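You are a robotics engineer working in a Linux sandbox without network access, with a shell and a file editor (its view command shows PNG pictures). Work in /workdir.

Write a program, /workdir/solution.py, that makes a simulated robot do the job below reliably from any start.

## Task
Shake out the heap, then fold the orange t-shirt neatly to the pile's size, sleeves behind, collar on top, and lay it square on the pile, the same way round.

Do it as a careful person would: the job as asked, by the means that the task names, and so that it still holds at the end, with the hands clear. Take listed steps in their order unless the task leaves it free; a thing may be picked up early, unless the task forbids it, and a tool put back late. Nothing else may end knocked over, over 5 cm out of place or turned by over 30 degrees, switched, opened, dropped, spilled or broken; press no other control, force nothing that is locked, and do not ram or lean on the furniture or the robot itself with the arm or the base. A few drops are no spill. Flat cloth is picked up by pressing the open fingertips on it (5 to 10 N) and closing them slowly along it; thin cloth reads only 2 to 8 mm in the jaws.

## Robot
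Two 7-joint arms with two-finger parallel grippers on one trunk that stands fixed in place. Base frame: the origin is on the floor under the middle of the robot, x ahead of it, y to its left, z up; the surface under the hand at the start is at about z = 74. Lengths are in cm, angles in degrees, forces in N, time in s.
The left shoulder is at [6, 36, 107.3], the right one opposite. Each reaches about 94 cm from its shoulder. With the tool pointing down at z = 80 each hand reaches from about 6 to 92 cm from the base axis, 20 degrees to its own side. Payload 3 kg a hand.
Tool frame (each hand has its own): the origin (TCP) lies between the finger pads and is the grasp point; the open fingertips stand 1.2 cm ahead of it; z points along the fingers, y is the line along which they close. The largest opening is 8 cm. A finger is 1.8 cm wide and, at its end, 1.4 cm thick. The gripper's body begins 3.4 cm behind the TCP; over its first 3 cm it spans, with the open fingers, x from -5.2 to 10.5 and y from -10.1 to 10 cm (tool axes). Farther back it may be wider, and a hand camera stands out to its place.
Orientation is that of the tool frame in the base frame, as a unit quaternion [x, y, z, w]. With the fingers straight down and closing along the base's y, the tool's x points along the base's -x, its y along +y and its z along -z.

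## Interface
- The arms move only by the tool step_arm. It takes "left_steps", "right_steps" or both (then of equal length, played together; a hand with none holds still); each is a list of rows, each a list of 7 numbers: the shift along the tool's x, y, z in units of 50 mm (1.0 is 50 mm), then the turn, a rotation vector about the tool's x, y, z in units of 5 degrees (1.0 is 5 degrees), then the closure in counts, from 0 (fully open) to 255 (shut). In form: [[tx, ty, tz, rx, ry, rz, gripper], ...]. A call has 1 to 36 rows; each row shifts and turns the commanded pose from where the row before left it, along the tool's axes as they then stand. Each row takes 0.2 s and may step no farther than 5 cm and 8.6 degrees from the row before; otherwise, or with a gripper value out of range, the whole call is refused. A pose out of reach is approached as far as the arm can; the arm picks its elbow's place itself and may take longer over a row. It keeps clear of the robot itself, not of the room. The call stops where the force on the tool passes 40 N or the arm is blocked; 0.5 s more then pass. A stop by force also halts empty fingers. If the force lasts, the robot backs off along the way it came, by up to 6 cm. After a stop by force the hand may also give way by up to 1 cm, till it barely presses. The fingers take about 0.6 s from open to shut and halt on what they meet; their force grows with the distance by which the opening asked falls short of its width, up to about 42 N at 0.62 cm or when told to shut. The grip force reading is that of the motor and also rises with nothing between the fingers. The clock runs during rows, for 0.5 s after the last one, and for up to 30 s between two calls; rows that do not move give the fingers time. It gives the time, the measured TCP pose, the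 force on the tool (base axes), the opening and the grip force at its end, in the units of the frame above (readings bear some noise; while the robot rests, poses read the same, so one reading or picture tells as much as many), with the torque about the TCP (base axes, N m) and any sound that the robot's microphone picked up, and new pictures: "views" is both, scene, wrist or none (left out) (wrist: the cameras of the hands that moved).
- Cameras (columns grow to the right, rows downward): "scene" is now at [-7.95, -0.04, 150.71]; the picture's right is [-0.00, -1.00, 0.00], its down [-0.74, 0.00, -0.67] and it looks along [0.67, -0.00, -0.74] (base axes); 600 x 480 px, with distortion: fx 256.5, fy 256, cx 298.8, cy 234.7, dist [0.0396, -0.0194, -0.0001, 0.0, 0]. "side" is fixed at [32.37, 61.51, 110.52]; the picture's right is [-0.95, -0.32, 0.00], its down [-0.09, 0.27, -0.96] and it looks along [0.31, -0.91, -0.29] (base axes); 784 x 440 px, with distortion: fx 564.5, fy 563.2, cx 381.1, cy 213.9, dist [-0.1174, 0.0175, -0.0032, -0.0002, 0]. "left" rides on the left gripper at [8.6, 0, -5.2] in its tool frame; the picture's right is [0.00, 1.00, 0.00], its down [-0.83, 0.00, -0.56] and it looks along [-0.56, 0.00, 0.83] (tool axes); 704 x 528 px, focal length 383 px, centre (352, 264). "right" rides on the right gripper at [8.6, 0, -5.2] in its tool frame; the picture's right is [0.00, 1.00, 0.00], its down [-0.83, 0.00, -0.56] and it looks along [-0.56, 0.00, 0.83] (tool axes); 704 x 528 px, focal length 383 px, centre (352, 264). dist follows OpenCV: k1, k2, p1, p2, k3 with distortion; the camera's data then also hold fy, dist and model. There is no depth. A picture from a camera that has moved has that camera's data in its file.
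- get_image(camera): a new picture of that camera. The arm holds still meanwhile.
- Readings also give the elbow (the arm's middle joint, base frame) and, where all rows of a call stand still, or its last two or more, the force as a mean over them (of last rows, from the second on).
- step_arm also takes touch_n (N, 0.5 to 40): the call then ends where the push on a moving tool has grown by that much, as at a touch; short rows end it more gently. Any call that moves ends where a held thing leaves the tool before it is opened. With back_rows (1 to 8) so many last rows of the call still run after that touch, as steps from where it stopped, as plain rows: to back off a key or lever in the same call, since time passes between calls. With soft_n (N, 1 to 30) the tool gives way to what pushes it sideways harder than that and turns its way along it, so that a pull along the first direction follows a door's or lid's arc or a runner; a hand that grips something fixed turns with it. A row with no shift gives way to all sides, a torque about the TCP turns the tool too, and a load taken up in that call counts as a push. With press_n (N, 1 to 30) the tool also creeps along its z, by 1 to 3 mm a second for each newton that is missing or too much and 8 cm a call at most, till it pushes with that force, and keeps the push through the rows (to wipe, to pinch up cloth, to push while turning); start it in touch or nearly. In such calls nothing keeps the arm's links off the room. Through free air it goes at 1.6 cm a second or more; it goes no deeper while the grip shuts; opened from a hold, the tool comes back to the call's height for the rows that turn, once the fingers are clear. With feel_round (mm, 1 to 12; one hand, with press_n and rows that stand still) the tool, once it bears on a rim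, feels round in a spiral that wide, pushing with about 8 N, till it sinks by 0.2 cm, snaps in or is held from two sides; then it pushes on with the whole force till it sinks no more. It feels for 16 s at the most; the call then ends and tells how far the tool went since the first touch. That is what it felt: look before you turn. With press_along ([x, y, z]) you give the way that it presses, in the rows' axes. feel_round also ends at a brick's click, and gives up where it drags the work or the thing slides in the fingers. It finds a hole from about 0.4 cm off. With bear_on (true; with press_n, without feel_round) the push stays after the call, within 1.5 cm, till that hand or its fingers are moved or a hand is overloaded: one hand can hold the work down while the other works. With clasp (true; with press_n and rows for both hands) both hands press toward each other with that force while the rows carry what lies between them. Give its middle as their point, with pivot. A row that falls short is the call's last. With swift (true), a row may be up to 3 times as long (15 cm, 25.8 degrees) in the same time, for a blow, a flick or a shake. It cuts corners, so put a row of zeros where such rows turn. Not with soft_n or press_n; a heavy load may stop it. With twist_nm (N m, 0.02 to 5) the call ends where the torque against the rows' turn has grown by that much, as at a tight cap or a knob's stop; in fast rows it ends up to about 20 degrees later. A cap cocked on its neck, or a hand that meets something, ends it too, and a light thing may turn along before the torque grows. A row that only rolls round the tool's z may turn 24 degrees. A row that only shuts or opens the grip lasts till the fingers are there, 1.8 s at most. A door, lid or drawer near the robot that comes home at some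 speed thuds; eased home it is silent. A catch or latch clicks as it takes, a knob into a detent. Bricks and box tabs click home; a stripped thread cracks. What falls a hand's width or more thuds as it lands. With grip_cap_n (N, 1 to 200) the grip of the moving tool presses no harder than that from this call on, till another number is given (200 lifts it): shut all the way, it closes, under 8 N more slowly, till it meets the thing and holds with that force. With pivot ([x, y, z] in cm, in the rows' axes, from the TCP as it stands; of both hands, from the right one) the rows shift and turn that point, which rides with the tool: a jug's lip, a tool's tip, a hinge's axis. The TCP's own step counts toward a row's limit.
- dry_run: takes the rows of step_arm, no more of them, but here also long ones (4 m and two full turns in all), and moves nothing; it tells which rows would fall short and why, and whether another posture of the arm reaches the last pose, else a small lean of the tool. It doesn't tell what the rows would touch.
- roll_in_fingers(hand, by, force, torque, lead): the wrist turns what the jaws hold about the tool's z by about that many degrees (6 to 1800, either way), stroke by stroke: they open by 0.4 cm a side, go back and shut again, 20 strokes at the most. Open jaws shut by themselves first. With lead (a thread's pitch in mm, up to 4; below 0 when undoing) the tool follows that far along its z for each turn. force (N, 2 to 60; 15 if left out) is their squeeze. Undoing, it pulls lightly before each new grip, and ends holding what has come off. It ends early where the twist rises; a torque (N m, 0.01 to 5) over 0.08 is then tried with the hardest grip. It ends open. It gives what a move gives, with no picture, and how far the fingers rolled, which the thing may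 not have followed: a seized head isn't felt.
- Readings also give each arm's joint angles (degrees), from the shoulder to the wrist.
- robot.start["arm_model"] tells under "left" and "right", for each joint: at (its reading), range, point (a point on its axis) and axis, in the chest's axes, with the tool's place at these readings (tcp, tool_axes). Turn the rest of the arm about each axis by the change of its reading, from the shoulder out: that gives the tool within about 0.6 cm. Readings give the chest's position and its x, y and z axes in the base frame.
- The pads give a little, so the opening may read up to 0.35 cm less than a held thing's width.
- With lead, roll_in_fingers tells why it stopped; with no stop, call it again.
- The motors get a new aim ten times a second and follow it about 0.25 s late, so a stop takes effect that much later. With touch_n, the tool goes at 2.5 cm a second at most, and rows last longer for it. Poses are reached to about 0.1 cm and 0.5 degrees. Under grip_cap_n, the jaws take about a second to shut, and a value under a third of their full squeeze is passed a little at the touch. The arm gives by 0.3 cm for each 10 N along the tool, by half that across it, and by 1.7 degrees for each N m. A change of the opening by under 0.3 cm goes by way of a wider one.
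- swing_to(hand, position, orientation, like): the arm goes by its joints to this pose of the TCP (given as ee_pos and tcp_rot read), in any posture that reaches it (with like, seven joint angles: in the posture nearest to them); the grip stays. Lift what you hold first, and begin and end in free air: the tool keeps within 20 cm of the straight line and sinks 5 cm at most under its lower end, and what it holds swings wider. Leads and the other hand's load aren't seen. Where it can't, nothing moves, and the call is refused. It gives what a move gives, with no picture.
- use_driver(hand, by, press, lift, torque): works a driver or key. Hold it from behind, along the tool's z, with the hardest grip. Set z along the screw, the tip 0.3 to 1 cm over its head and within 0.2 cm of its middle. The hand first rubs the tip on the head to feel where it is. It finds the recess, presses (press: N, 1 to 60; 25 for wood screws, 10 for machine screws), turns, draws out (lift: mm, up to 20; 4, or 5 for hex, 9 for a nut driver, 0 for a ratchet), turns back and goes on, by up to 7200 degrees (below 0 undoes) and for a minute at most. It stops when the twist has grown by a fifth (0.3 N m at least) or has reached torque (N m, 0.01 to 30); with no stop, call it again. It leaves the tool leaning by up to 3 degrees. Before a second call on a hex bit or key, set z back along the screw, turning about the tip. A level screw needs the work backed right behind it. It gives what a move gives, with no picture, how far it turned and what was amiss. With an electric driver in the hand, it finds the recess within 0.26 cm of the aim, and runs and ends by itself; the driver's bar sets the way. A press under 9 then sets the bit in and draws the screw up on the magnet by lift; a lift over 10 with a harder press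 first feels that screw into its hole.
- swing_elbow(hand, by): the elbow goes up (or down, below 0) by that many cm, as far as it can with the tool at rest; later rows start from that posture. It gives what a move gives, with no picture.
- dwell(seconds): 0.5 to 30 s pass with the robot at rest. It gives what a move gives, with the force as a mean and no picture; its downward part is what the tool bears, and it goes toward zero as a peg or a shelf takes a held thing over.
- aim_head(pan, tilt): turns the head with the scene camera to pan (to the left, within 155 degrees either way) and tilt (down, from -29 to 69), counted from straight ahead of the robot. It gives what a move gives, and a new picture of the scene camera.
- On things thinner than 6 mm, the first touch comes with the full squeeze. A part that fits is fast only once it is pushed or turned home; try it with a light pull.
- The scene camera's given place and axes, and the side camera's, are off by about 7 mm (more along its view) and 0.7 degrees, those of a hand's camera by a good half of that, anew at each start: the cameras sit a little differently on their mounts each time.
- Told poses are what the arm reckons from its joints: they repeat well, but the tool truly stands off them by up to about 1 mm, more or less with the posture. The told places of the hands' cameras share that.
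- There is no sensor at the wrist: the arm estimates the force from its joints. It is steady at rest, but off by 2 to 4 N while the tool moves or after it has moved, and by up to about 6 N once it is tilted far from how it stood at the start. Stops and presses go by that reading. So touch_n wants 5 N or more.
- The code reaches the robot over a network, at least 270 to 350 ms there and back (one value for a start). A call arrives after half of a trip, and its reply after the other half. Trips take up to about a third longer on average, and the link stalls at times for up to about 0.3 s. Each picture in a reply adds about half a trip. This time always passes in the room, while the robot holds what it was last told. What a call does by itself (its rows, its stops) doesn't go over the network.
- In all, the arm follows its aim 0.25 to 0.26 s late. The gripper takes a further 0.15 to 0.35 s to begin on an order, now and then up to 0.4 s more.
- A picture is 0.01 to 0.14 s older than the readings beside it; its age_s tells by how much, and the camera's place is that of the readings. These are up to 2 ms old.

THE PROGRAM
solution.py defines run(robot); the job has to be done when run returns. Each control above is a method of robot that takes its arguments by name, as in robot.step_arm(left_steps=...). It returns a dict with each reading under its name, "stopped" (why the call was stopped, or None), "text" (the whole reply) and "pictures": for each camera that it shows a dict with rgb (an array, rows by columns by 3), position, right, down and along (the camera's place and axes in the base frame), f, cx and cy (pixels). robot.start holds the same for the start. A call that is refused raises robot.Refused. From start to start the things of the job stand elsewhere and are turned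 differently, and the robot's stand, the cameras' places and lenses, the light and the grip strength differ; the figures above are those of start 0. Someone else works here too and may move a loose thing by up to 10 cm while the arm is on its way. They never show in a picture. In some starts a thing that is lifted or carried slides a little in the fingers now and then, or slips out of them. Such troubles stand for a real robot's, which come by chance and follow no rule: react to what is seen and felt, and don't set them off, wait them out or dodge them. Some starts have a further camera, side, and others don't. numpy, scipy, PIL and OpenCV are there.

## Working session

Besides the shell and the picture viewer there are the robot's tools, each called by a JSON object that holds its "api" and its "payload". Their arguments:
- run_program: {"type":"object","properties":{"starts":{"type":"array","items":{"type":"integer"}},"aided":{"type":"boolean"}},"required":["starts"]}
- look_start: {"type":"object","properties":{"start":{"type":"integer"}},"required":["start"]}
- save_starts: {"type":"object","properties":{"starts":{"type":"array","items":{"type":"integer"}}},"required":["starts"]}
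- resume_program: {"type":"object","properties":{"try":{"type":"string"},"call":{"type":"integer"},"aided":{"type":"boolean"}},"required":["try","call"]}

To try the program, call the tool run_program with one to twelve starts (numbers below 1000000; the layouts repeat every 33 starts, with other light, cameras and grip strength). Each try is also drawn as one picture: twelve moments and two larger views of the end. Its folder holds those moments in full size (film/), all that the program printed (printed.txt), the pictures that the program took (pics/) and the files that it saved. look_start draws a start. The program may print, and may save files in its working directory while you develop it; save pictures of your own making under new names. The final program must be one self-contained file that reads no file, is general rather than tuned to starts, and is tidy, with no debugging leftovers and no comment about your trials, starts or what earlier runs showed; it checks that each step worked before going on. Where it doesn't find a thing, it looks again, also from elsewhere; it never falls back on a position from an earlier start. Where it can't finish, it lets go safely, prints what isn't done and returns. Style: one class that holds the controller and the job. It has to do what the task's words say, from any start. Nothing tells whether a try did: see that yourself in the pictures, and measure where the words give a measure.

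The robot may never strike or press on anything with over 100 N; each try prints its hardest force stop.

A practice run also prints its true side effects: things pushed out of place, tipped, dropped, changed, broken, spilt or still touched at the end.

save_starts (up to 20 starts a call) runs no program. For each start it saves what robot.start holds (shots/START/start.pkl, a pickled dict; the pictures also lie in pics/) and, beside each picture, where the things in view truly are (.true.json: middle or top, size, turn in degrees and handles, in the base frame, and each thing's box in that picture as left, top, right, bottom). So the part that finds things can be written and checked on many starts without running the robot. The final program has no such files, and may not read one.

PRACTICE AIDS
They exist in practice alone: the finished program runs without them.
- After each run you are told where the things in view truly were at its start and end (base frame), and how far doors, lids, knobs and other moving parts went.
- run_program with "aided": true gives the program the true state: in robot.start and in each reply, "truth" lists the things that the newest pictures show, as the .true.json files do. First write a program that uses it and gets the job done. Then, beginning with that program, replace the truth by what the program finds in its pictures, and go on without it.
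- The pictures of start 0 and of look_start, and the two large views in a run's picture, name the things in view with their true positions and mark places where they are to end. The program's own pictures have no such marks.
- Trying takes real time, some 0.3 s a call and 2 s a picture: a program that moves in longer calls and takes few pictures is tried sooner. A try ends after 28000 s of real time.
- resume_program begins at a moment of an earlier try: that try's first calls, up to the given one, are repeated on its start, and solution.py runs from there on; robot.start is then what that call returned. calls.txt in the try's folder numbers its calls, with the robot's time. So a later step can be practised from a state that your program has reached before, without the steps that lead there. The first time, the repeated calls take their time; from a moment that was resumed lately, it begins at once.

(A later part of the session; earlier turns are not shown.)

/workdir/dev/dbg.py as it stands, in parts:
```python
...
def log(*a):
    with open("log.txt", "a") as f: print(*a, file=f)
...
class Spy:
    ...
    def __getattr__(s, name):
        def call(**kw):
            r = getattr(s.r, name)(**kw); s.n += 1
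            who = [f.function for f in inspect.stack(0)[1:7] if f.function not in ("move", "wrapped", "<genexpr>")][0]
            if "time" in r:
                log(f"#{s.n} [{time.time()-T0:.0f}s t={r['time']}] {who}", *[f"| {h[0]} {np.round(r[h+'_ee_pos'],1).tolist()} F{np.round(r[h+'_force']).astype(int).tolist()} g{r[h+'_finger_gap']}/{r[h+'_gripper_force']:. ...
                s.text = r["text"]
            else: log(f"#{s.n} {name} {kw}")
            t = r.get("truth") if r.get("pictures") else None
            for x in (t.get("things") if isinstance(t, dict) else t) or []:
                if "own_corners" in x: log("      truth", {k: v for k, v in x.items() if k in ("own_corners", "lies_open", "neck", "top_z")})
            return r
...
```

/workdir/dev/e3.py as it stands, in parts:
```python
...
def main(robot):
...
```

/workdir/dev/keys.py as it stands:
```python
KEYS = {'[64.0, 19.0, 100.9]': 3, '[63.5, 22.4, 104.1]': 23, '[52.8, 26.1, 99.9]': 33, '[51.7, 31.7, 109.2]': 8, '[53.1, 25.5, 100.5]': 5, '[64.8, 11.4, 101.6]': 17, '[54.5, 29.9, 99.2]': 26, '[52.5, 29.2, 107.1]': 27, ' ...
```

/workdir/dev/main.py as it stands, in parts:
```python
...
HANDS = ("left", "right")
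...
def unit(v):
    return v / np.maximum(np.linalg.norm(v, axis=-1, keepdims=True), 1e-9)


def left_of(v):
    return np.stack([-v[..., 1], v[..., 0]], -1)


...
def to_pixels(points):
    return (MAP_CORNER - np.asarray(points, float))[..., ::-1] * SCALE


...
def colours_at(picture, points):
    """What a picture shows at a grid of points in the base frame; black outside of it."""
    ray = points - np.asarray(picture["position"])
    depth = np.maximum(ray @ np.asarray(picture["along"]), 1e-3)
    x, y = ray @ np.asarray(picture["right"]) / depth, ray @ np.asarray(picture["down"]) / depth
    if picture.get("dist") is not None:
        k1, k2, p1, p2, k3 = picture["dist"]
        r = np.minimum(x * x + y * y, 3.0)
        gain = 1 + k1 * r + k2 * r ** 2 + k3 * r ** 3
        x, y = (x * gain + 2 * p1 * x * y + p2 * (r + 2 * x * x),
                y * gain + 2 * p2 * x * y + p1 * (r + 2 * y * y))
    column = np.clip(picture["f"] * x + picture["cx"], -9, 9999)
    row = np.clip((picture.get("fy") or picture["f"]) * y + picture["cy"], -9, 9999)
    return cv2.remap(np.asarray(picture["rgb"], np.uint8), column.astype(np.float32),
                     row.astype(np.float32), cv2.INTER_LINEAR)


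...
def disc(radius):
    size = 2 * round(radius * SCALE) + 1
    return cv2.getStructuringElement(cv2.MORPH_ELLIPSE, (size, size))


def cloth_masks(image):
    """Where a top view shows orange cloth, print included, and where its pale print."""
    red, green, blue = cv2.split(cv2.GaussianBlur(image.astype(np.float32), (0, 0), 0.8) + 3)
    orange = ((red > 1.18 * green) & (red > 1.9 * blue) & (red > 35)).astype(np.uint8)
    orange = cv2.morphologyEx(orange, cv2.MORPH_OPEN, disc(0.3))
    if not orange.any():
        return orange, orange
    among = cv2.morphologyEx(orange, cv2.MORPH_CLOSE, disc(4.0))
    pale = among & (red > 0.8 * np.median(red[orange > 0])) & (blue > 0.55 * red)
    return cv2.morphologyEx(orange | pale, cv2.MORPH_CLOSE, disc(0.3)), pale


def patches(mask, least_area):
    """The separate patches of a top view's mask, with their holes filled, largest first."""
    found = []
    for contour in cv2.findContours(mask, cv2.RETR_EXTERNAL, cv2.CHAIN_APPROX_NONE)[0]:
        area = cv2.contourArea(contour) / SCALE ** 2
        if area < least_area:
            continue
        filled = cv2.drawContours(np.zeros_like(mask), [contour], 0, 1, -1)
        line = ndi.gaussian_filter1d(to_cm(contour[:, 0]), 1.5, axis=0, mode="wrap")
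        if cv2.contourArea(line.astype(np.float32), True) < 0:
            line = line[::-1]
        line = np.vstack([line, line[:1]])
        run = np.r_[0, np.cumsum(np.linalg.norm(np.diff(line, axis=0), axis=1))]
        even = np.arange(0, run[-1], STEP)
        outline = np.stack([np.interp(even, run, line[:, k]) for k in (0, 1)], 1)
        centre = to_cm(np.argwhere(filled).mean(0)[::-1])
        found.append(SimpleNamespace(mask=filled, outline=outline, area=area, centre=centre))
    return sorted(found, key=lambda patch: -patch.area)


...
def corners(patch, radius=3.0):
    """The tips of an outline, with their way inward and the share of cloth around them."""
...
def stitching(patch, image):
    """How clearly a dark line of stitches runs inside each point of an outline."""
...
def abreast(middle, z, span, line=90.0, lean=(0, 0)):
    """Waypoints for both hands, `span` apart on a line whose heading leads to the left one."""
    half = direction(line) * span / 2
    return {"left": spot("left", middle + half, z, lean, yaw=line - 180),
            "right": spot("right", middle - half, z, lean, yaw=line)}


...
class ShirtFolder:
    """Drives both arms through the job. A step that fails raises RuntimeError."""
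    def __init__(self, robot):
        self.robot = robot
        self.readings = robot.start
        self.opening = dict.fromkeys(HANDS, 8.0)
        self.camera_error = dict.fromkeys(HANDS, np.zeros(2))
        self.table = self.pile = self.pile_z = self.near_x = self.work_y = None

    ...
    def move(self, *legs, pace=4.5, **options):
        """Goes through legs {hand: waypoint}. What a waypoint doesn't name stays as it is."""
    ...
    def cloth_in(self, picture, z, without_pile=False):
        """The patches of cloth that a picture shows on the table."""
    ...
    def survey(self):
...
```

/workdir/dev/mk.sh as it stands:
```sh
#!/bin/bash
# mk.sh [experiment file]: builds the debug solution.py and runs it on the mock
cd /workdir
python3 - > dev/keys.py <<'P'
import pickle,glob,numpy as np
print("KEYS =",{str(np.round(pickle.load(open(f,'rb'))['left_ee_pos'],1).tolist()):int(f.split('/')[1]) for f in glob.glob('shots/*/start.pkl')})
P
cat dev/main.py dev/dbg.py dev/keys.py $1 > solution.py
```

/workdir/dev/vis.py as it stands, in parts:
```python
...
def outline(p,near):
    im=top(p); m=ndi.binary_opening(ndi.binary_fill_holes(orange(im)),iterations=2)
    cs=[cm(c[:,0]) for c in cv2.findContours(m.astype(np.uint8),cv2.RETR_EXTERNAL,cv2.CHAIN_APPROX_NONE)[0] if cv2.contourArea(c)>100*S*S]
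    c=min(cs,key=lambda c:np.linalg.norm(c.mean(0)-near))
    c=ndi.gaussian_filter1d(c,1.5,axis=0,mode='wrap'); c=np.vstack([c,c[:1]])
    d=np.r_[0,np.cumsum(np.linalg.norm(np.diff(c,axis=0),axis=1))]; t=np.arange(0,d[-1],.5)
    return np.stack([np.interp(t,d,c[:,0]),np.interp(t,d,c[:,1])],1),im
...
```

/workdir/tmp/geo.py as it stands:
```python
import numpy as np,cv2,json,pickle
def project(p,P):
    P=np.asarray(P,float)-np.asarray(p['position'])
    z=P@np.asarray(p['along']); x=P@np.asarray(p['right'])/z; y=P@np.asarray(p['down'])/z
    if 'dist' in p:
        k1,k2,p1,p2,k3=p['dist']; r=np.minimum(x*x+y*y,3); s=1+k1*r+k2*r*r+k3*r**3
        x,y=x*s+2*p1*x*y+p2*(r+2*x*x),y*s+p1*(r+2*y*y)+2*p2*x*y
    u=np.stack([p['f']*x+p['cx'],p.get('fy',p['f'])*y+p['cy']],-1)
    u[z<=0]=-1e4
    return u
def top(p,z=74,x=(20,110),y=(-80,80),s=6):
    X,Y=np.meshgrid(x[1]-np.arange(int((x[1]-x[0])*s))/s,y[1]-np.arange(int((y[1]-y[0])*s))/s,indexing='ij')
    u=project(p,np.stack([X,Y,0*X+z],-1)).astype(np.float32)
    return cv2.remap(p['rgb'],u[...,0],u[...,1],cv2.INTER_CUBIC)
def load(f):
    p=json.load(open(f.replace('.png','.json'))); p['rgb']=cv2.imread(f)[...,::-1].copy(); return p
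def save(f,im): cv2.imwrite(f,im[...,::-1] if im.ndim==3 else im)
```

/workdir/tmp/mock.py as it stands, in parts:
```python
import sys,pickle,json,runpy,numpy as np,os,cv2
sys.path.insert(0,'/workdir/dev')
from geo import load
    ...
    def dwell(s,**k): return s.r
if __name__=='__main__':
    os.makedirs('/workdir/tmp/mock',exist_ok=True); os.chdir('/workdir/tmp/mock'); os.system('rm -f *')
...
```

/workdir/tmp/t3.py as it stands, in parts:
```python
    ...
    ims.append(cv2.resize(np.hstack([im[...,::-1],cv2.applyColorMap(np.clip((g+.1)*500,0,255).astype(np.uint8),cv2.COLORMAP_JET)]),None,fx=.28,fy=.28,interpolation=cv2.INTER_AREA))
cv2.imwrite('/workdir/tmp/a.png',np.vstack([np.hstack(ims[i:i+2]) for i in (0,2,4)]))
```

View /workdir/tmp/m.png

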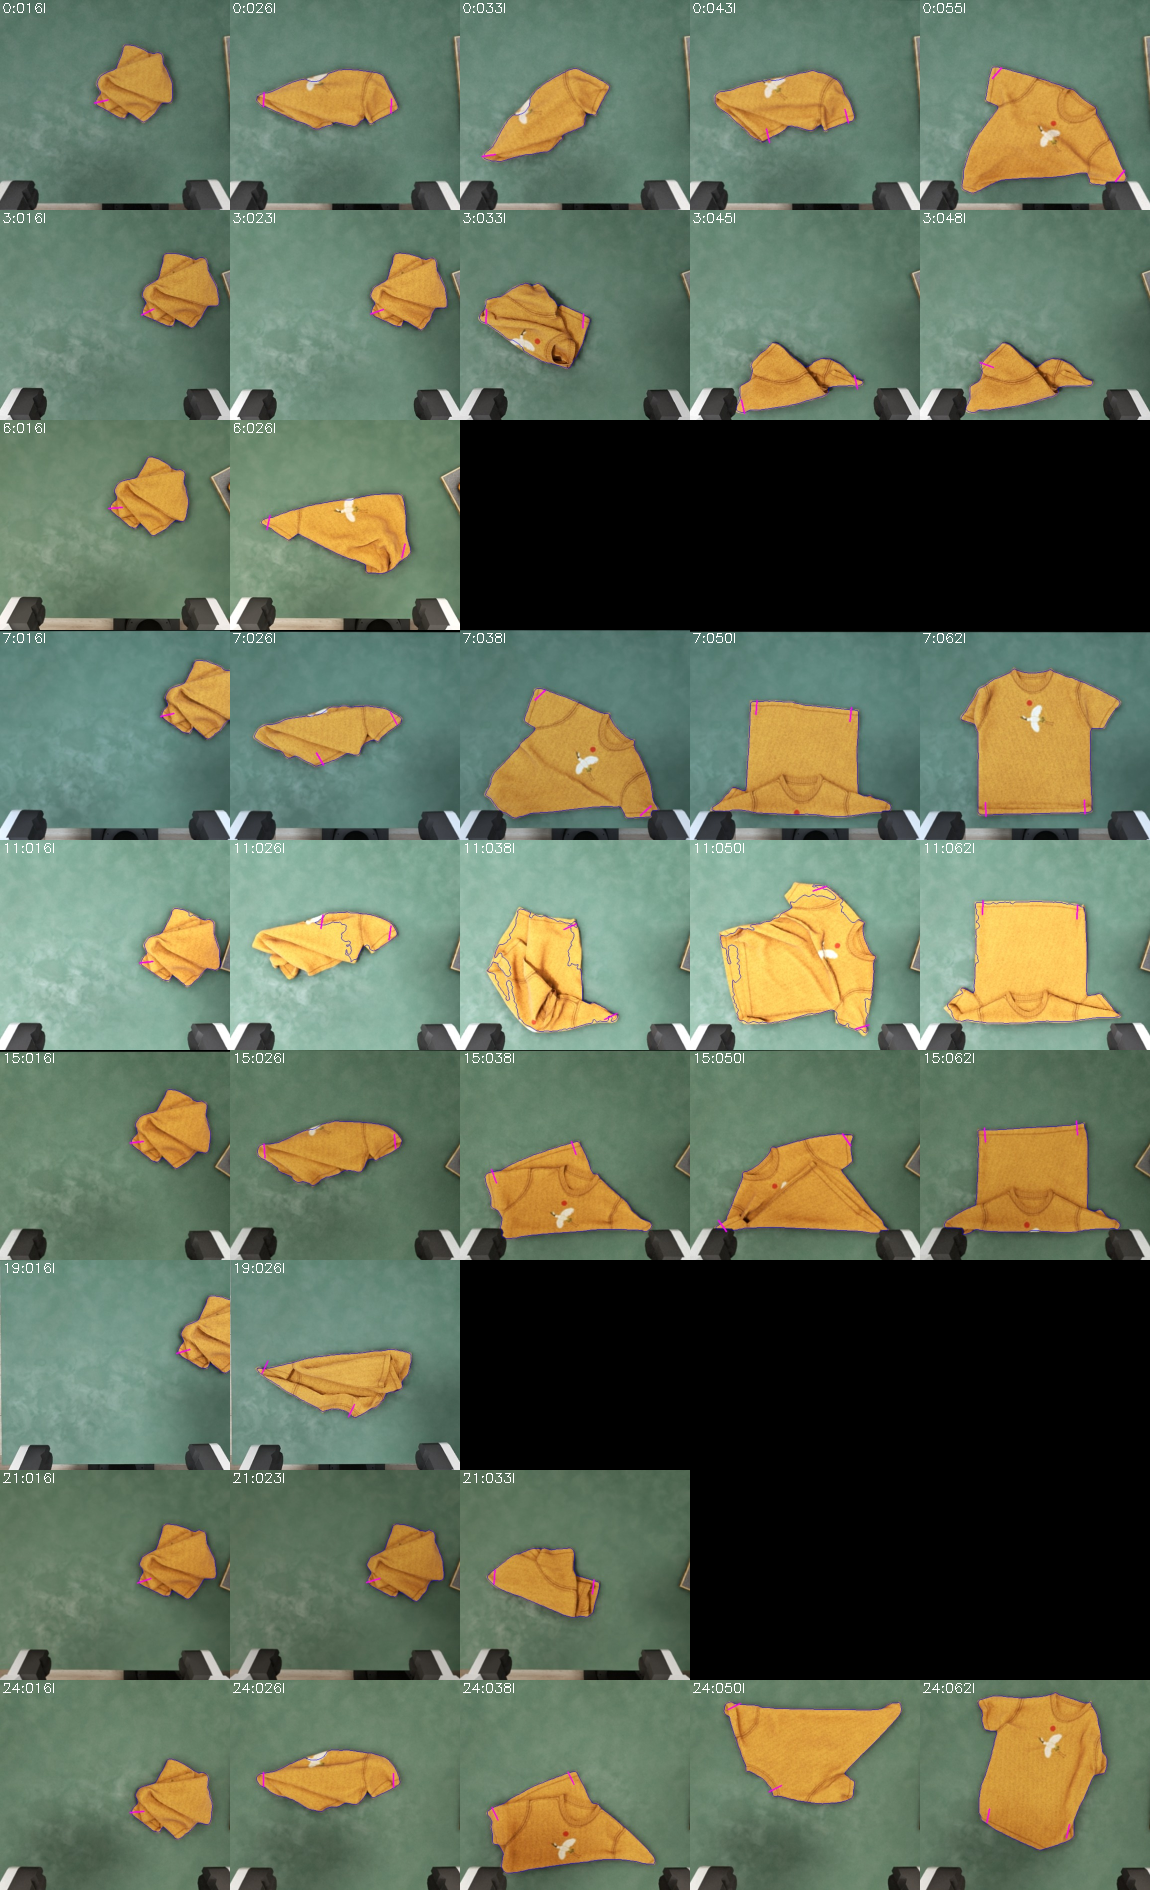

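```bash
cd /workdir; grep '^#' runs/010_start6/log.txt | sed -n '1,40p' | cut -c1-170; grep -E '^#(27|28|29) ' runs/010_start0/log.txt | cut -c1-150; grep -E '^#(3[4-9])' runs/010_start19/log.txt | cut -c1-150; for s in 7 11 15; do echo $s; grep -E 'pinch \||close' runs/010_start$s/log.txt | tail -12 | awk 'NR%4!=1' | cut -c1-130; done; head -c 600 runs/010_start6/calls.txt
```

```text
#1 get_image {'camera': 'scene'}
#2 [4s t=4.7] picture_from | l [40.0, 53.1, 104.0] F[3, 0, -2] g8.02/0 | r [68.6, -19.9, 117.1] F[-1, -1, 1] g8.02/0 
#3 get_image {'camera': 'right'}
#4 [6s t=8.3] picture_from | l [40.1, 53.0, 104.0] F[1, 0, 0] g8.02/0 | r [65.3, -22.4, 116.9] F[-2, 0, 2] g8.02/0 
#5 get_image {'camera': 'right'}
#6 [9s t=11.5] survey | r [69.2, -24.1, 84.1] F[0, 2, -1] g3.0/0 
#7 [11s t=14.6] survey | r [69.3, -24.1, 80.4] F[0, 0, 0] g3.0/0 STOP stopped in row 11 (right hand): the force on the tool changed by as much as was asked; the commanded
#8 [12s t=15.7] survey | r [69.2, -24.1, 84.5] F[1, -1, -2] g3.0/0 
#9 [13s t=18.2] picture_from | l [40.0, 53.1, 104.0] F[2, 0, 0] g8.02/0 | r [65.5, -22.5, 116.9] F[1, 0, 0] g8.02/0 
#10 get_image {'camera': 'right'}
#11 [18s t=22.5] picture_from | l [56.0, 6.4, 117.0] F[0, 1, 0] g8.02/0 | r [39.8, -27.5, 104.0] F[0, 0, 0] g8.02/0 
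#12 get_image {'camera': 'left'}
#13 [21s t=26.9] picture_from | l [51.8, 10.5, 117.0] F[3, -3, -1] g8.02/0 | r [40.0, -27.6, 104.0] F[0, 0, 0] g8.02/0 
#14 get_image {'camera': 'left'}
#15 [23s t=29.0] picture_from | l [51.9, 21.1, 117.1] F[1, -2, -1] g8.02/0 | r [40.1, -27.5, 104.0] F[0, 0, 0] g8.02/0 
#16 get_image {'camera': 'left'}
#17 [29s t=36.2] pinch | l [66.1, 21.1, 80.9] F[2, 1, 1] g3.99/0 | r [40.0, -27.5, 104.0] F[0, 2, -2] g8.02/0 
#18 [44s t=39.3] pinch | l [66.1, 21.1, 76.5] F[1, 1, 3] g3.99/0 STOP stopped in row 6 (left hand): the force on the tool changed by as much as was asked; the commanded p
#19 [68s t=42.4] close | l [66.1, 21.1, 76.2] F[4, 0, 4] g0.19/7 
#20 [79s t=44.0] close | l [66.0, 21.0, 76.3] F[4, 1, 2] g0.19/6 
#21 [101s t=47.9] lift_by_corner | l [56.1, 11.0, 130.0] F[2, 0, 0] g0.19/6 
#22 [113s t=50.3] shake | l [56.1, 11.1, 130.1] F[2, 2, 0] g0.19/6 
#23 [140s t=54.9] lift_by_corner | l [62.2, 45.2, 78.1] F[2, 0, 1] g0.19/6 
#24 [148s t=58.4] let_go | l [62.1, 45.2, 86.0] F[1, 1, 0] g1.98/0 
#25 [151s t=63.6] picture_from | l [52.0, 21.0, 117.1] F[1, 0, -3] g7.98/0 | r [40.1, -27.5, 104.0] F[0, 0, 0] g8.02/0 
#26 get_image {'camera': 'left'}
#27 [157s t=68.1] pinch | l [61.8, 42.9, 78.3] F[1, 2, 2] g3.99/0 | r [53.5, 4.4, 78.3] F[1, 1, 0] g3.99/0 
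#28 [169s t=70.5] pinch | l [61.8, 42.8, 75.5] F[2, 1, 0] g3.99/0 | r [53.4, 4.4, 75.6] F[0, 0, 2] g3.99/0 STOP stopped in row 4 (right hand): the force on the tool chang
#29 [188s t=73.5] close | l [61.8, 42.9, 75.3] F[-1, 0, 7] g0.42/14 | r [53.5, 4.4, 75.6] F[2, 1, 6] g0.46/10 
#30 [199s t=75.2] close | l [61.8, 42.9, 75.6] F[1, -1, -1] g0.42/14 | r [53.5, 4.3, 75.7] F[0, -1, 0] g0.42/11 
#31 [224s t=78.4] hang_and_lay | l [61.0, 41.0, 119.0] F[2, 0, 1] g0.42/14 | r [61.2, 1.5, 118.9] F[1, 1, 0] g0.42/10 
#32 [242s t=81.3] hang_and_lay | l [61.1, 45.0, 119.0] F[1, -2, -2] g0.42/13 | r [61.2, -2.8, 119.0] F[0, 5, 0] g0.42/10 STOP stopped in row 6 (right hand): the force on 
#33 [248s t=82.5] hang_and_lay | l [61.2, 44.3, 120.9] F[1, -1, -1] g0.42/14 | r [61.2, -2.1, 121.0] F[-1, 2, -1] g0.42/10 
#34 [262s t=85.0] shake | l [61.2, 44.3, 121.0] F[2, 0, 0] g0.42/14 | r [61.1, -2.1, 121.0] F[1, 2, -1] g0.42/11 
#35 [307s t=92.0] hang_and_lay | l [41.1, 44.2, 76.6] F[1, -2, -2] g0.42/14 | r [41.1, -2.2, 76.6] F[0, 3, 2] g0.42/10 
#36 [326s t=95.8] let_go | l [36.6, 44.2, 84.6] F[2, 0, 0] g2.01/0 | r [36.6, -2.2, 84.6] F[0, 1, -1] g2.01/0 
#37 [328s t=99.4] picture_from | l [46.0, 29.9, 104.6] F[1, 0, -1] g7.94/0 | r [38.4, -17.7, 96.4] F[-1, 1, -1] g2.01/0 STOP stopped in row 10 (right hand): the arm was b
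#27 [168s t=68.7] pinch | l [58.8, 36.0, 78.4] F[1, -2, 0] g3.97/0 | r [57.1, -0.3, 78.4] F[-1, 0, 1] g3.97/0 
#28 [179s t=71.1] pinch | l [58.8, 35.9, 75.4] F[0, -1, 4] g3.97/0 | r [57.1, -0.2, 75.6] F[-1, 0, 1] g3.97/0 STOP stopped in row 4 (right hand): the 
#29 [189s t=73.0] close | l [58.9, 36.0, 75.3] F[2, -2, 0] g2.99/0 | r [57.1, -0.3, 75.5] F[-1, -1, 2] g2.99/0 STOP stopped in row 4 (left hand): the 
#34 [275s t=85.7] shake | l [57.0, 21.2, 125.0] F[-2, -2, 0] g0.38/24 | r [57.0, -9.3, 125.0] F[1, 1, 1] g0.2/17 
#35 [302s t=90.6] hang_and_lay | l [36.9, 21.2, 76.5] F[0, 0, 2] g0.38/23 | r [37.0, -9.2, 76.6] F[1, 0, 3] g0.2/17 
#36 [318s t=94.3] let_go | l [32.4, 21.2, 84.6] F[1, 0, -1] g1.98/0 | r [32.5, -9.3, 84.6] F[1, -1, 3] g2.0/0 
#37 [320s t=96.5] picture_from | l [36.8, 16.9, 93.9] F[0, 0, 1] g7.96/0 | r [34.1, -22.2, 88.9] F[1, -1, 0] g2.0/0 
7
#40 [486s t=114.3] pinch | l [71.5, 15.9, 75.6] F[-1, 2, 2] g3.97/0 | r [38.7, -14.3, 75.6] F[1, 2, 2] g4.0/0 STOP stopped in row 
#41 [531s t=122.5] close | l [71.6, 15.9, 75.6] F[-2, 2, 9] g0.38/12 | r [38.8, -14.2, 75.6] F[-2, 1, 8] g0.41/37 
#42 [540s t=124.3] close | l [71.6, 15.9, 75.6] F[-4, 1, 1] g0.38/12 | r [38.8, -14.3, 75.8] F[0, 1, -2] g0.41/36 
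#52 [625s t=154.8] pinch | l [68.2, 19.7, 75.6] F[-2, 4, 1] g4.0/0 | r [65.9, -7.1, 75.6] F[0, 2, 0] g4.0/0 STOP stopped in row 4 
#53 [641s t=159.0] close | l [68.2, 19.7, 75.6] F[-4, 2, 7] g0.38/23 | r [65.9, -7.2, 75.6] F[0, 2, 6] g0.35/37 
#54 [646s t=160.6] close | l [68.1, 19.8, 75.6] F[-2, 2, 1] g0.38/22 | r [65.8, -7.2, 75.6] F[1, 2, 1] g0.32/37 
#64 [714s t=189.1] pinch | l [39.0, 19.8, 75.6] F[-2, 2, 2] g4.0/0 | r [39.5, -8.1, 75.6] F[1, 2, 0] g4.03/0 STOP stopped in row 4
#65 [729s t=193.1] close | l [39.0, 19.9, 75.5] F[-2, 1, 7] g0.41/37 | r [39.6, -8.1, 75.6] F[2, 3, 8] g0.35/37 
#66 [735s t=194.6] close | l [39.0, 20.0, 75.6] F[-3, 1, 1] g0.41/37 | r [39.5, -8.2, 75.7] F[-1, 2, 0] g0.32/37 
11
#40 [354s t=100.2] pinch | l [62.3, 19.8, 75.7] F[0, -1, 1] g3.97/0 | r [36.7, 8.4, 75.8] F[0, 0, 3] g4.01/0 STOP stopped in row 4
#41 [364s t=102.3] close | l [62.4, 19.8, 75.6] F[2, 1, 6] g0.3/42 | r [36.6, 8.4, 75.8] F[-1, 2, 8] g0.27/42 
#42 [371s t=103.9] close | l [62.4, 19.9, 75.7] F[1, 0, 2] g0.3/42 | r [36.6, 8.2, 75.9] F[0, 1, 2] g0.27/42 
#52 [469s t=133.5] pinch | l [73.1, 14.3, 75.8] F[0, 0, 3] g4.01/0 | r [33.6, 2.1, 75.6] F[-2, 1, 2] g3.95/0 STOP stopped in row 4
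#53 [500s t=139.9] close | l [73.2, 14.4, 75.7] F[0, 1, 8] g0.38/10 | r [33.6, 2.2, 75.6] F[-2, 2, 7] g0.32/42 
#54 [509s t=141.5] close | l [73.1, 14.3, 75.8] F[1, 1, 3] g0.36/10 | r [33.6, 2.0, 75.7] F[-1, 0, 2] g0.32/42 
#64 [590s t=169.8] pinch | l [67.8, 33.5, 75.6] F[1, 0, 3] g3.95/0 | r [66.5, 6.6, 75.6] F[-1, -1, 2] g3.08/0 STOP stopped in row 
#65 [598s t=172.0] close | l [67.8, 33.5, 75.6] F[0, 1, 8] g0.25/42 | r [66.6, 6.6, 75.5] F[0, -1, 8] g0.3/42 
#66 [604s t=173.6] close | l [67.8, 33.5, 75.7] F[1, 1, 2] g0.25/42 | r [66.5, 6.6, 75.6] F[0, 0, 2] g0.3/42 
15
#40 [329s t=103.7] pinch | l [51.1, 39.8, 76.0] F[-2, -1, 2] g4.0/0 | r [59.0, 17.1, 75.8] F[1, 2, 1] g3.98/0 STOP stopped in row 
#41 [349s t=106.8] close | l [51.1, 39.8, 75.9] F[-2, -4, 6] g0.32/13 | r [59.0, 17.2, 75.5] F[-1, 2, 6] g0.39/13 
#42 [358s t=108.4] close | l [51.1, 39.9, 76.1] F[0, -1, 0] g0.32/12 | r [59.0, 17.2, 75.5] F[0, 1, 1] g0.39/13 
#52 [489s t=147.0] pinch | l [37.0, 40.4, 75.9] F[-1, -2, 2] g4.0/0 | r [61.3, 4.9, 75.8] F[0, 0, -1] g3.98/0 STOP stopped in row 
#53 [507s t=150.1] close | l [37.0, 40.3, 75.9] F[0, -2, 5] g0.32/11 | r [61.4, 4.9, 75.6] F[-1, 2, 8] g0.44/12 
#54 [516s t=151.8] close | l [37.0, 40.4, 76.1] F[0, -2, 0] g0.32/11 | r [61.4, 4.8, 75.7] F[0, 2, 2] g0.44/12 
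#64 [603s t=180.5] pinch | l [62.8, 31.2, 75.6] F[0, -2, 2] g3.98/0 | r [64.8, 5.0, 75.6] F[0, 1, 3] g4.03/0 STOP stopped in row 5
#65 [614s t=183.5] close | l [62.9, 31.2, 75.5] F[-1, -2, 7] g0.32/17 | r [64.7, 5.0, 75.6] F[0, 3, 6] g0.28/42 
#66 [620s t=185.2] close | l [62.8, 31.2, 75.6] F[0, 0, 0] g0.32/18 | r [64.8, 4.9, 75.6] F[2, 3, 0] g0.28/42 
1 0.2 s get_image
2 4.7 s step_arm
3 5.0 s get_image
4 8.3 s step_arm
5 8.7 s get_image
6 11.5 s step_arm
7 14.6 s step_arm
8 15.7 s step_arm
9 18.2 s step_arm
10 18.5 s get_image
11 22.5 s step_arm
12 22.8 s get_image
13 26.9 s step_arm
14 27.2 s get_image
15 29.0 s step_arm
16 29.3 s get_image
17 36.2 s step_arm
18 39.3 s step_arm
19 42.4 s step_arm
20 44.0 s step_arm
21 47.9 s step_arm
22 50.3 s step_arm
23 54.9 s step_arm
24 58.4 s step_arm
25 63.6 s step_arm
26 64.0 s get_image
27 68.1 s step_arm
28 70.5 s step_arm
29 73.5 s step_arm
30 75.2 s step_arm
31 78.4 s step_arm
32 81.3 s step_ar
```

View /workdir/runs/010_start6/film.png

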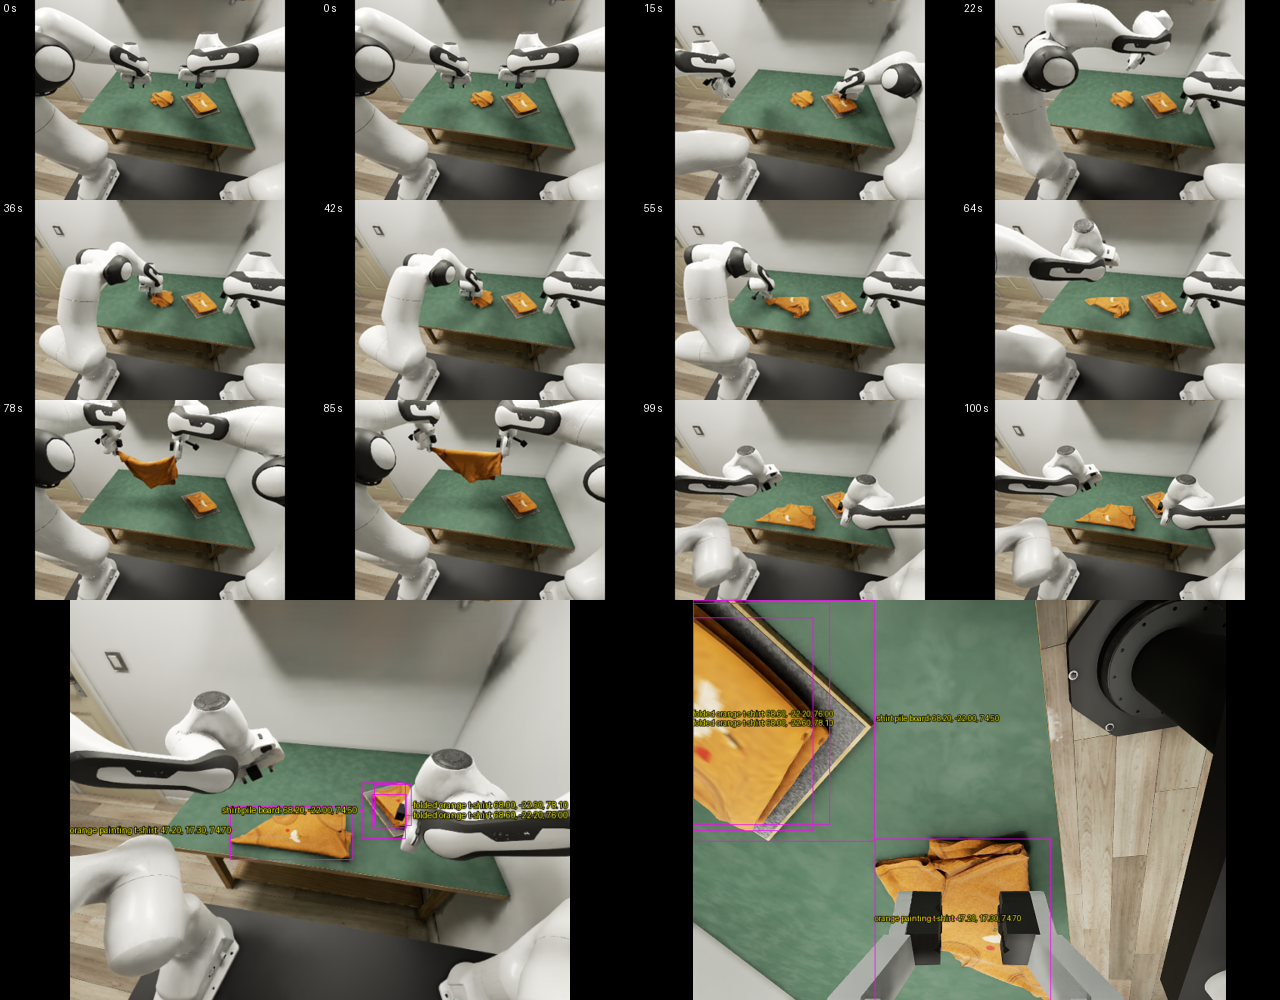

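```bash
cd /workdir; python3 - <<'E'
s=open('dev/dbg.py').read()
s=s.replace("""/{r[h+'_gripper_force']:.0f}" for""","""/{r[h+'_gripper_force']:.0f} e{np.round(r[h+'_elbow']).astype(int).tolist()}" for""").replace('"STOP " + str(r["stopped"]) if','"STOP " + str(r["stopped"])[11:80] if')
open('dev/dbg.py','w').write(s)
E
cat > dev/x2.py <<'E'
def experiment(robot, no):
    s = ShirtFolder(robot); s.survey()
    def say(tag): log("@", tag, *[(np.round(s.readings[h+"_elbow"]).astype(int).tolist(), np.round(s.readings[h+"_joint angles"]).astype(int).tolist()) for h in HANDS])
    for Y, py in ((27, -23), (6, -45)):
      for x, lean in ((40, 0), (40, 22), (44, 22)):
        try:
            s.move(abreast(np.array([60, Y]), 120, 30)); say(f"--- Y{Y} x{x} lean{lean} high")
            s.move(abreast(np.array([x+44, Y]), 116, 30)); say("far")
            s.move(abreast(np.array([x, Y]), 78, 30, lean=(lean, 0)), abreast(np.array([x-4, Y]), 78, 30, lean=(lean, 0))); say("low")
            s.move(abreast(np.array([x-4, Y]), 84, 30), abreast(np.array([x+8, Y]), 100, 30)); say("up")
            s.move({"right": dict(at=(46, py), z=104, yaw=65), "left": dict(at=(46, Y+30), z=104)}); say("park")
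        except RuntimeError as e: log("@ERR", e, robot.text[-200:])
        s.readings = robot.swing_elbow(hand="right", by=20); say("swung")
E
dev/mk.sh dev/x2.py
```

```text
(no output)
```

{"api": "run_program", "payload": {"starts": [19], "aided": true}}

```text
start 19: the program ran to its end; ended at 125 s after 47 calls; force stops 0; side effects: none; picture: runs/011_start19/film.png
truly, at the start (base frame, cm): orange painting t-shirt middle [66.4, -24.4, 76.2], its own corners (two of the hem, then the upper outer ends) [[61.3, -26.6, 74.3], [66.8, -23.8, 74.2], [69.5, -30.7, 74.1], [62.2, -12.8, 74.2]], the middle of its top edge [71.0, -21.0, 74.2], 22% lying open; folded orange t-shirt middle [62.6, -62.7, 78.1], turned -81.0 degrees; folded orange t-shirt middle [63.7, -61.6, 76.0], turned -84.0 degrees; shirt pile board middle [63.1, -62.2, 74.5], turned -82.0 degrees
truly, at the end (base frame, cm): orange painting t-shirt middle [66.4, -24.4, 76.2], its own corners (two of the hem, then the upper outer ends) [[61.3, -26.6, 74.3], [66.8, -23.8, 74.2], [69.5, -30.7, 74.1], [62.2, -12.8, 74.2]], the middle of its top edge [71.0, -21.0, 74.2], 22% lying open; folded orange t-shirt middle [62.6, -62.7, 78.1], turned -81.0 degrees; folded orange t-shirt middle [63.7, -61.6, 76.0], turned -84.0 degrees; shirt pile board middle [63.1, -62.2, 74.5], turned -82.0 degrees
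```

```bash
cd /workdir; d=$(ls -d runs/*_start19 | tail -1); echo $d; grep -A0 '^@' $d/log.txt | tr -d ',' | cut -c1-200; grep -h state runs/010_start*/log.txt | awk 'NR%2==0' | cut -c25-300
```

```text
runs/011_start19
@ --- Y27 x40 lean0 high ([12 37 139] [5 -4 -11 104 -1 80 -96]) ([24 -24 132] [22 29 29 66 -14 79 -42])
--
@ far ([30 36 130] [2 32 -9 67 5 62 -97]) ([33 -22 118] [22 56 21 44 -25 29 -49])
--
@ low ([19 37 137] [2 9 -10 166 11 11 -109]) ([25 -20 129] [33 36 23 121 -28 29 -13])
--
@ up ([5 38 140] [5 -17 -13 148 -5 48 -94]) ([22 -26 134] [21 22 32 103 -13 58 -33])
--
@ park ([4 39 140] [-2 -16 -25 140 -8 55 -112]) ([2 -34 140] [2 -21 15 144 6 55 -52])
--
@ swung ([4 39 140] [-2 -16 -25 140 -8 55 -112]) ([2 -34 140] [2 -21 15 145 6 55 -52])
--
@ --- Y27 x40 lean22 high ([12 37 139] [7 -4 -13 104 -1 80 -96]) ([24 -24 132] [23 29 28 65 -14 79 -42])
--
@ far ([30 36 130] [3 33 -11 66 7 62 -98]) ([33 -22 119] [21 56 22 45 -27 28 -48])
--
@ low ([20 36 137] [6 10 -12 165 31 13 -126]) ([19 -16 130] [57 32 1 124 -58 22 21])
--
@ up ([5 39 140] [11 -17 -20 147 -7 49 -93]) ([21 -25 134] [24 22 28 103 -12 58 -34])
--
@ park ([4 40 140] [4 -16 -31 139 -10 56 -110]) ([2 -35 140] [6 -21 12 145 5 55 -51])
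--
@ swung ([4 40 140] [4 -16 -31 139 -10 56 -110]) ([2 -35 140] [6 -21 12 145 5 56 -51])
--
@ --- Y27 x44 lean22 high ([12 37 139] [14 -4 -19 104 -1 80 -96]) ([24 -24 132] [25 28 24 65 -13 79 -43])
--
@ERR a hand did not get to its place 30.0]
--
@ swung ([28 35 131] [10 29 -20 74 12 53 -100]) ([33 -20 115] [28 62 15 28 -16 45 -54])
--
@ --- Y6 x40 lean0 high ([14 34 139] [28 0 -12 100 0 81 -74]) ([18 -31 137] [10 8 18 89 -3 83 -62])
--
@ far ([29 30 130] [21 33 -14 68 10 57 -84]) ([30 -30 128] [9 36 14 66 -12 47 -66])
--
@ low ([19 28 136] [33 12 -3 165 12 3 -72]) ([21 -27 135] [24 18 13 153 -22 10 -32])
--
@ up ([8 37 140] [35 -12 -15 143 -4 49 -67]) ([11 -32 139] [10 -3 22 134 2 50 -59])
--
@ park ([1 42 139] [27 -26 -26 148 -13 57 -79]) ([2 -36 140] [-9 -22 -4 146 -2 56 -77])
--
@ swung ([1 42 139] [27 -26 -26 148 -13 57 -79]) ([2 -36 140] [-9 -22 -4 146 -2 56 -76])
--
@ --- Y6 x40 lean22 high ([14 34 139] [35 -1 -19 101 -1 80 -74]) ([18 -31 137] [11 8 17 90 -2 82 -62])
--
@ far ([29 29 129] [24 33 -20 68 14 57 -86]) ([30 -30 128] [10 36 13 66 -10 47 -66])
--
@ low ([17 25 136] [68 16 -42 165 -33 -1 -30]) ([20 -24 135] [44 18 -7 147 -105 11 51])
--
@ up ([9 38 140] [43 -13 -23 143 -6 49 -65]) ([11 -32 139] [13 -3 20 133 1 50 -58])
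--
@ park ([1 44 139] [32 -27 -30 148 -16 58 -77]) ([2 -36 140] [-10 -22 -2 146 -1 55 -77])
--
@ swung ([1 44 139] [32 -27 -30 147 -16 58 -77]) ([2 -36 140] [-10 -22 -2 146 -1 55 -77])
--
@ --- Y6 x44 lean22 high ([14 34 139] [40 0 -25 100 0 81 -74]) ([17 -31 138] [10 8 18 90 -2 82 -62])
--
@ far ([30 28 128] [26 38 -24 65 20 46 -89]) ([32 -30 126] [10 40 13 65 -13 32 -65])
--
@ low ([21 22 133] [51 24 -18 166 12 -28 -65]) ([19 -20 133] [62 25 -29 140 -103 1 50])
--
@ up ([12 38 139] [67 -8 -48 136 -8 50 -66]) ([14 -32 139] [15 2 16 127 -1 51 -59])
--
@ park ([2 50 137] [48 -34 -46 147 -27 61 -68]) ([1 -37 140] [-5 -22 -7 147 -3 56 -75])
--
@ swung ([2 50 137] [48 -34 -46 147 -27 61 -68]) ([1 -37 140] [-5 -22 -7 147 -3 56 -75])
 {'left': [0.06, 0.32], 'right': [0.52, 0.12]}, 'table': [[31.28, -61.54], [113.57, 69.14]], 'pile': {'centre': [63.22, -30.69], 'axis': [0.99, 0.14], 'length': 21.83, 'width': 18.0, 'fill': 0.93}, 'pile_z': 79.13, 'near_x': 37.28, 'work_y': 12.97}
 {'left': [-0.35, 0.19], 'right': [0.44, 0.25]}, 'table': [[23.57, -63.98], [100.57, 61.71]], 'pile': {'centre': [58.98, -26.23], 'axis': [0.96, -0.28], 'length': 21.87, 'width': 18.16, 'fill': 0.93}, 'pile_z': 79.11, 'near_x': 37.0, 'work_y': 18.53}
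 {'left': [0.42, -0.06], 'right': [-0.24, 0.46]}, 'table': [[24.43, -64.57], [104.14, 63.49]], 'pile': {'centre': [58.69, -28.08], 'axis': [0.86, -0.51], 'length': 21.52, 'width': 17.79, 'fill': 0.93}, 'pile_z': 79.2, 'near_x': 37.0, 'work_y': 16.76}
 {'left': [0.81, -1.03], 'right': [-0.03, 0.13]}, 'table': [[30.43, -90.0], [108.86, 36.29]], 'pile': {'centre': [62.58, -62.86], 'axis': [0.99, 0.15], 'length': 21.12, 'width': 17.49, 'fill': 0.93}, 'pile_z': 78.87, 'near_x': 37.0, 'work_y': 6.0}
 {'left': [-0.73, -0.49], 'right': [0.06, 0.67]}, 'table': [[30.0, -53.57], [108.43, 73.86]], 'pile': {'centre': [61.33, -17.88], 'axis': [0.94, -0.35], 'length': 21.76, 'width': 18.08, 'fill': 0.93}, 'pile_z': 78.75, 'near_x': 37.0, 'work_y': 27.73}
 {'left': [-0.57, -0.57], 'right': [-0.69, 0.28]}, 'table': [[25.43, -63.86], [104.28, 61.71]], 'pile': {'centre': [56.36, -27.28], 'axis': [1.0, -0.06], 'length': 21.6, 'width': 17.74, 'fill': 0.92}, 'pile_z': 79.14, 'near_x': 37.0, 'work_y': 17.38}
 {'left': [0.08, 0.65], 'right': [0.39, 0.21]}, 'table': [[25.43, -62.49], [105.23, 64.14]], 'pile': {'centre': [59.7, -27.39], 'axis': [0.95, 0.33], 'length': 21.68, 'width': 18.03, 'fill': 0.93}, 'pile_z': 79.12, 'near_x': 37.0, 'work_y': 18.39}
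 {'left': [0.09, 0.13], 'right': [-0.36, -0.12]}, 'table': [[35.14, -55.86], [116.42, 73.71]], 'pile': {'centre': [68.07, -22.57], 'axis': [0.88, 0.47], 'length': 21.56, 'width': 18.0, 'fill': 0.92}, 'pile_z': 79.19, 'near_x': 41.14, 'work_y': 21.07}
 {'left': [0.67, 0.27], 'right': [-0.02, -0.18]}, 'table': [[34.14, -82.29], [111.55, 42.43]], 'pile': {'centre': [67.57, -48.81], 'axis': [0.88, 0.48], 'length': 21.67, 'width': 17.94, 'fill': 0.93}, 'pile_z': 79.12, 'near_x': 40.14, 'work_y': 6.0}
```

```bash
cd /workdir; python3 - <<'E'
s=open('dev/main.py').read()
a=s.index('    orange = ((red > 1.18'); b=s.index('def patches')
s=s[:a]+'''    orange = ((red > 1.06 * green) & (red > 1.75 * blue) & (red > 35)).astype(np.uint8)
    orange = cv2.morphologyEx(orange, cv2.MORPH_OPEN, disc(0.45))
    if not orange.any():
        return orange, orange
    near = cv2.dilate(orange, disc(2.5))
    table_tint = np.median((red / green)[near > orange])
    pale = near & (red > 0.8 * np.median(red[orange > 0])) & (red > 1.13 * table_tint * green)
    pale = cv2.morphologyEx(pale & (blue > 0.55 * red), cv2.MORPH_OPEN, disc(0.3))
    return cv2.morphologyEx(orange | pale, cv2.MORPH_CLOSE, disc(0.6)), pale


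'''+s[b:]
open('dev/main.py','w').write(s)
E
cat > tmp/t5.py <<'E'
import sys,glob,json,re; sys.path.insert(0,'/workdir/dev'); sys.path.insert(0,'/workdir/tmp')
from main import *
from geo import load
def state(d,n):
    L=open(d+'/log.txt').read(); st=eval(re.findall(r'state (.*)',L)[1])
    s=ShirtFolder(SimpleNamespace(start={})); s.table=np.array(st['table']); s.pile=SimpleNamespace(**{k:np.array(v) for k,v in st['pile'].items()}); s.pile.length=float(s.pile.length); s.pile.width=float(s.pile.width)
    s.pile_z=st['pile_z']; s.near_x=st['near_x']; s.work_y=st['work_y']; s.camera_error={k:np.array(v) for k,v in st['camera_error'].items()}
    f=sorted(glob.glob(d+'/pics/*_left.png')); calls=[int(x) for x in re.findall(r"#(\d+) get_image {'camera': 'left'",L)]
    f=f[-len(calls):]; p=load(f[calls.index(n)]); p['position']=p['position']-np.r_[s.camera_error['left'],0]
    return s,s.cloth_in(p,74.5,True)[0]
def states(spec):
    for it in spec:
        run,no,ns=it.split(':'); d=f'/workdir/runs/{run}_start{no}'
        for n in ns.split(','): yield f'{no}:{n}',*state(d,int(n))
P=lambda p:tuple(to_pixels(p).round().astype(int).tolist())
def sheet(ims,c=4):
    while len(ims)%c: ims.append(ims[0]*0)
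    cv2.imwrite('/workdir/tmp/a.png',np.vstack([np.hstack(ims[i:i+c]) for i in range(0,len(ims),c)])[...,::-1])
if __name__=='__main__':
    ims=[]
    for name,s,p in states(sys.argv[1:]):
        im=p.image.copy(); st=stitching(p,p.image); n=-left_of(unit(np.roll(p.outline,-3,0)-np.roll(p.outline,3,0)))
        for a,v,u in zip(p.outline,st,n): cv2.line(im,P(a+.2*u),P(a+u*(.2+min(3,max(v,0)*25))),(255,255,255) if v>.035 else (0,0,255),1)
        for t in corners(p): cv2.circle(im,P(t.at),3,(255,0,0),1); cv2.putText(im,f'{t.share*100:.0f}'+(f' {t.quality:.1f}' if hasattr(t,'quality') else ''),P(t.at+3*t.inward+[0,2]),0,.4,(0,0,0),1)
        im=cv2.getRectSubPix(im,(440,360),P((p.outline.min(0)+p.outline.max(0))/2)); cv2.putText(im,name,(2,12),0,.45,(255,255,255),1); ims.append(im)
    sheet(ims)
E
python3 tmp/t5.py 010:0:16,26,55 010:3:33,45 010:6:26 010:7:26,38,62 010:11:26,50,62 010:15:38,50 010:19:26 010:24:50
```

```text
(no output)
```

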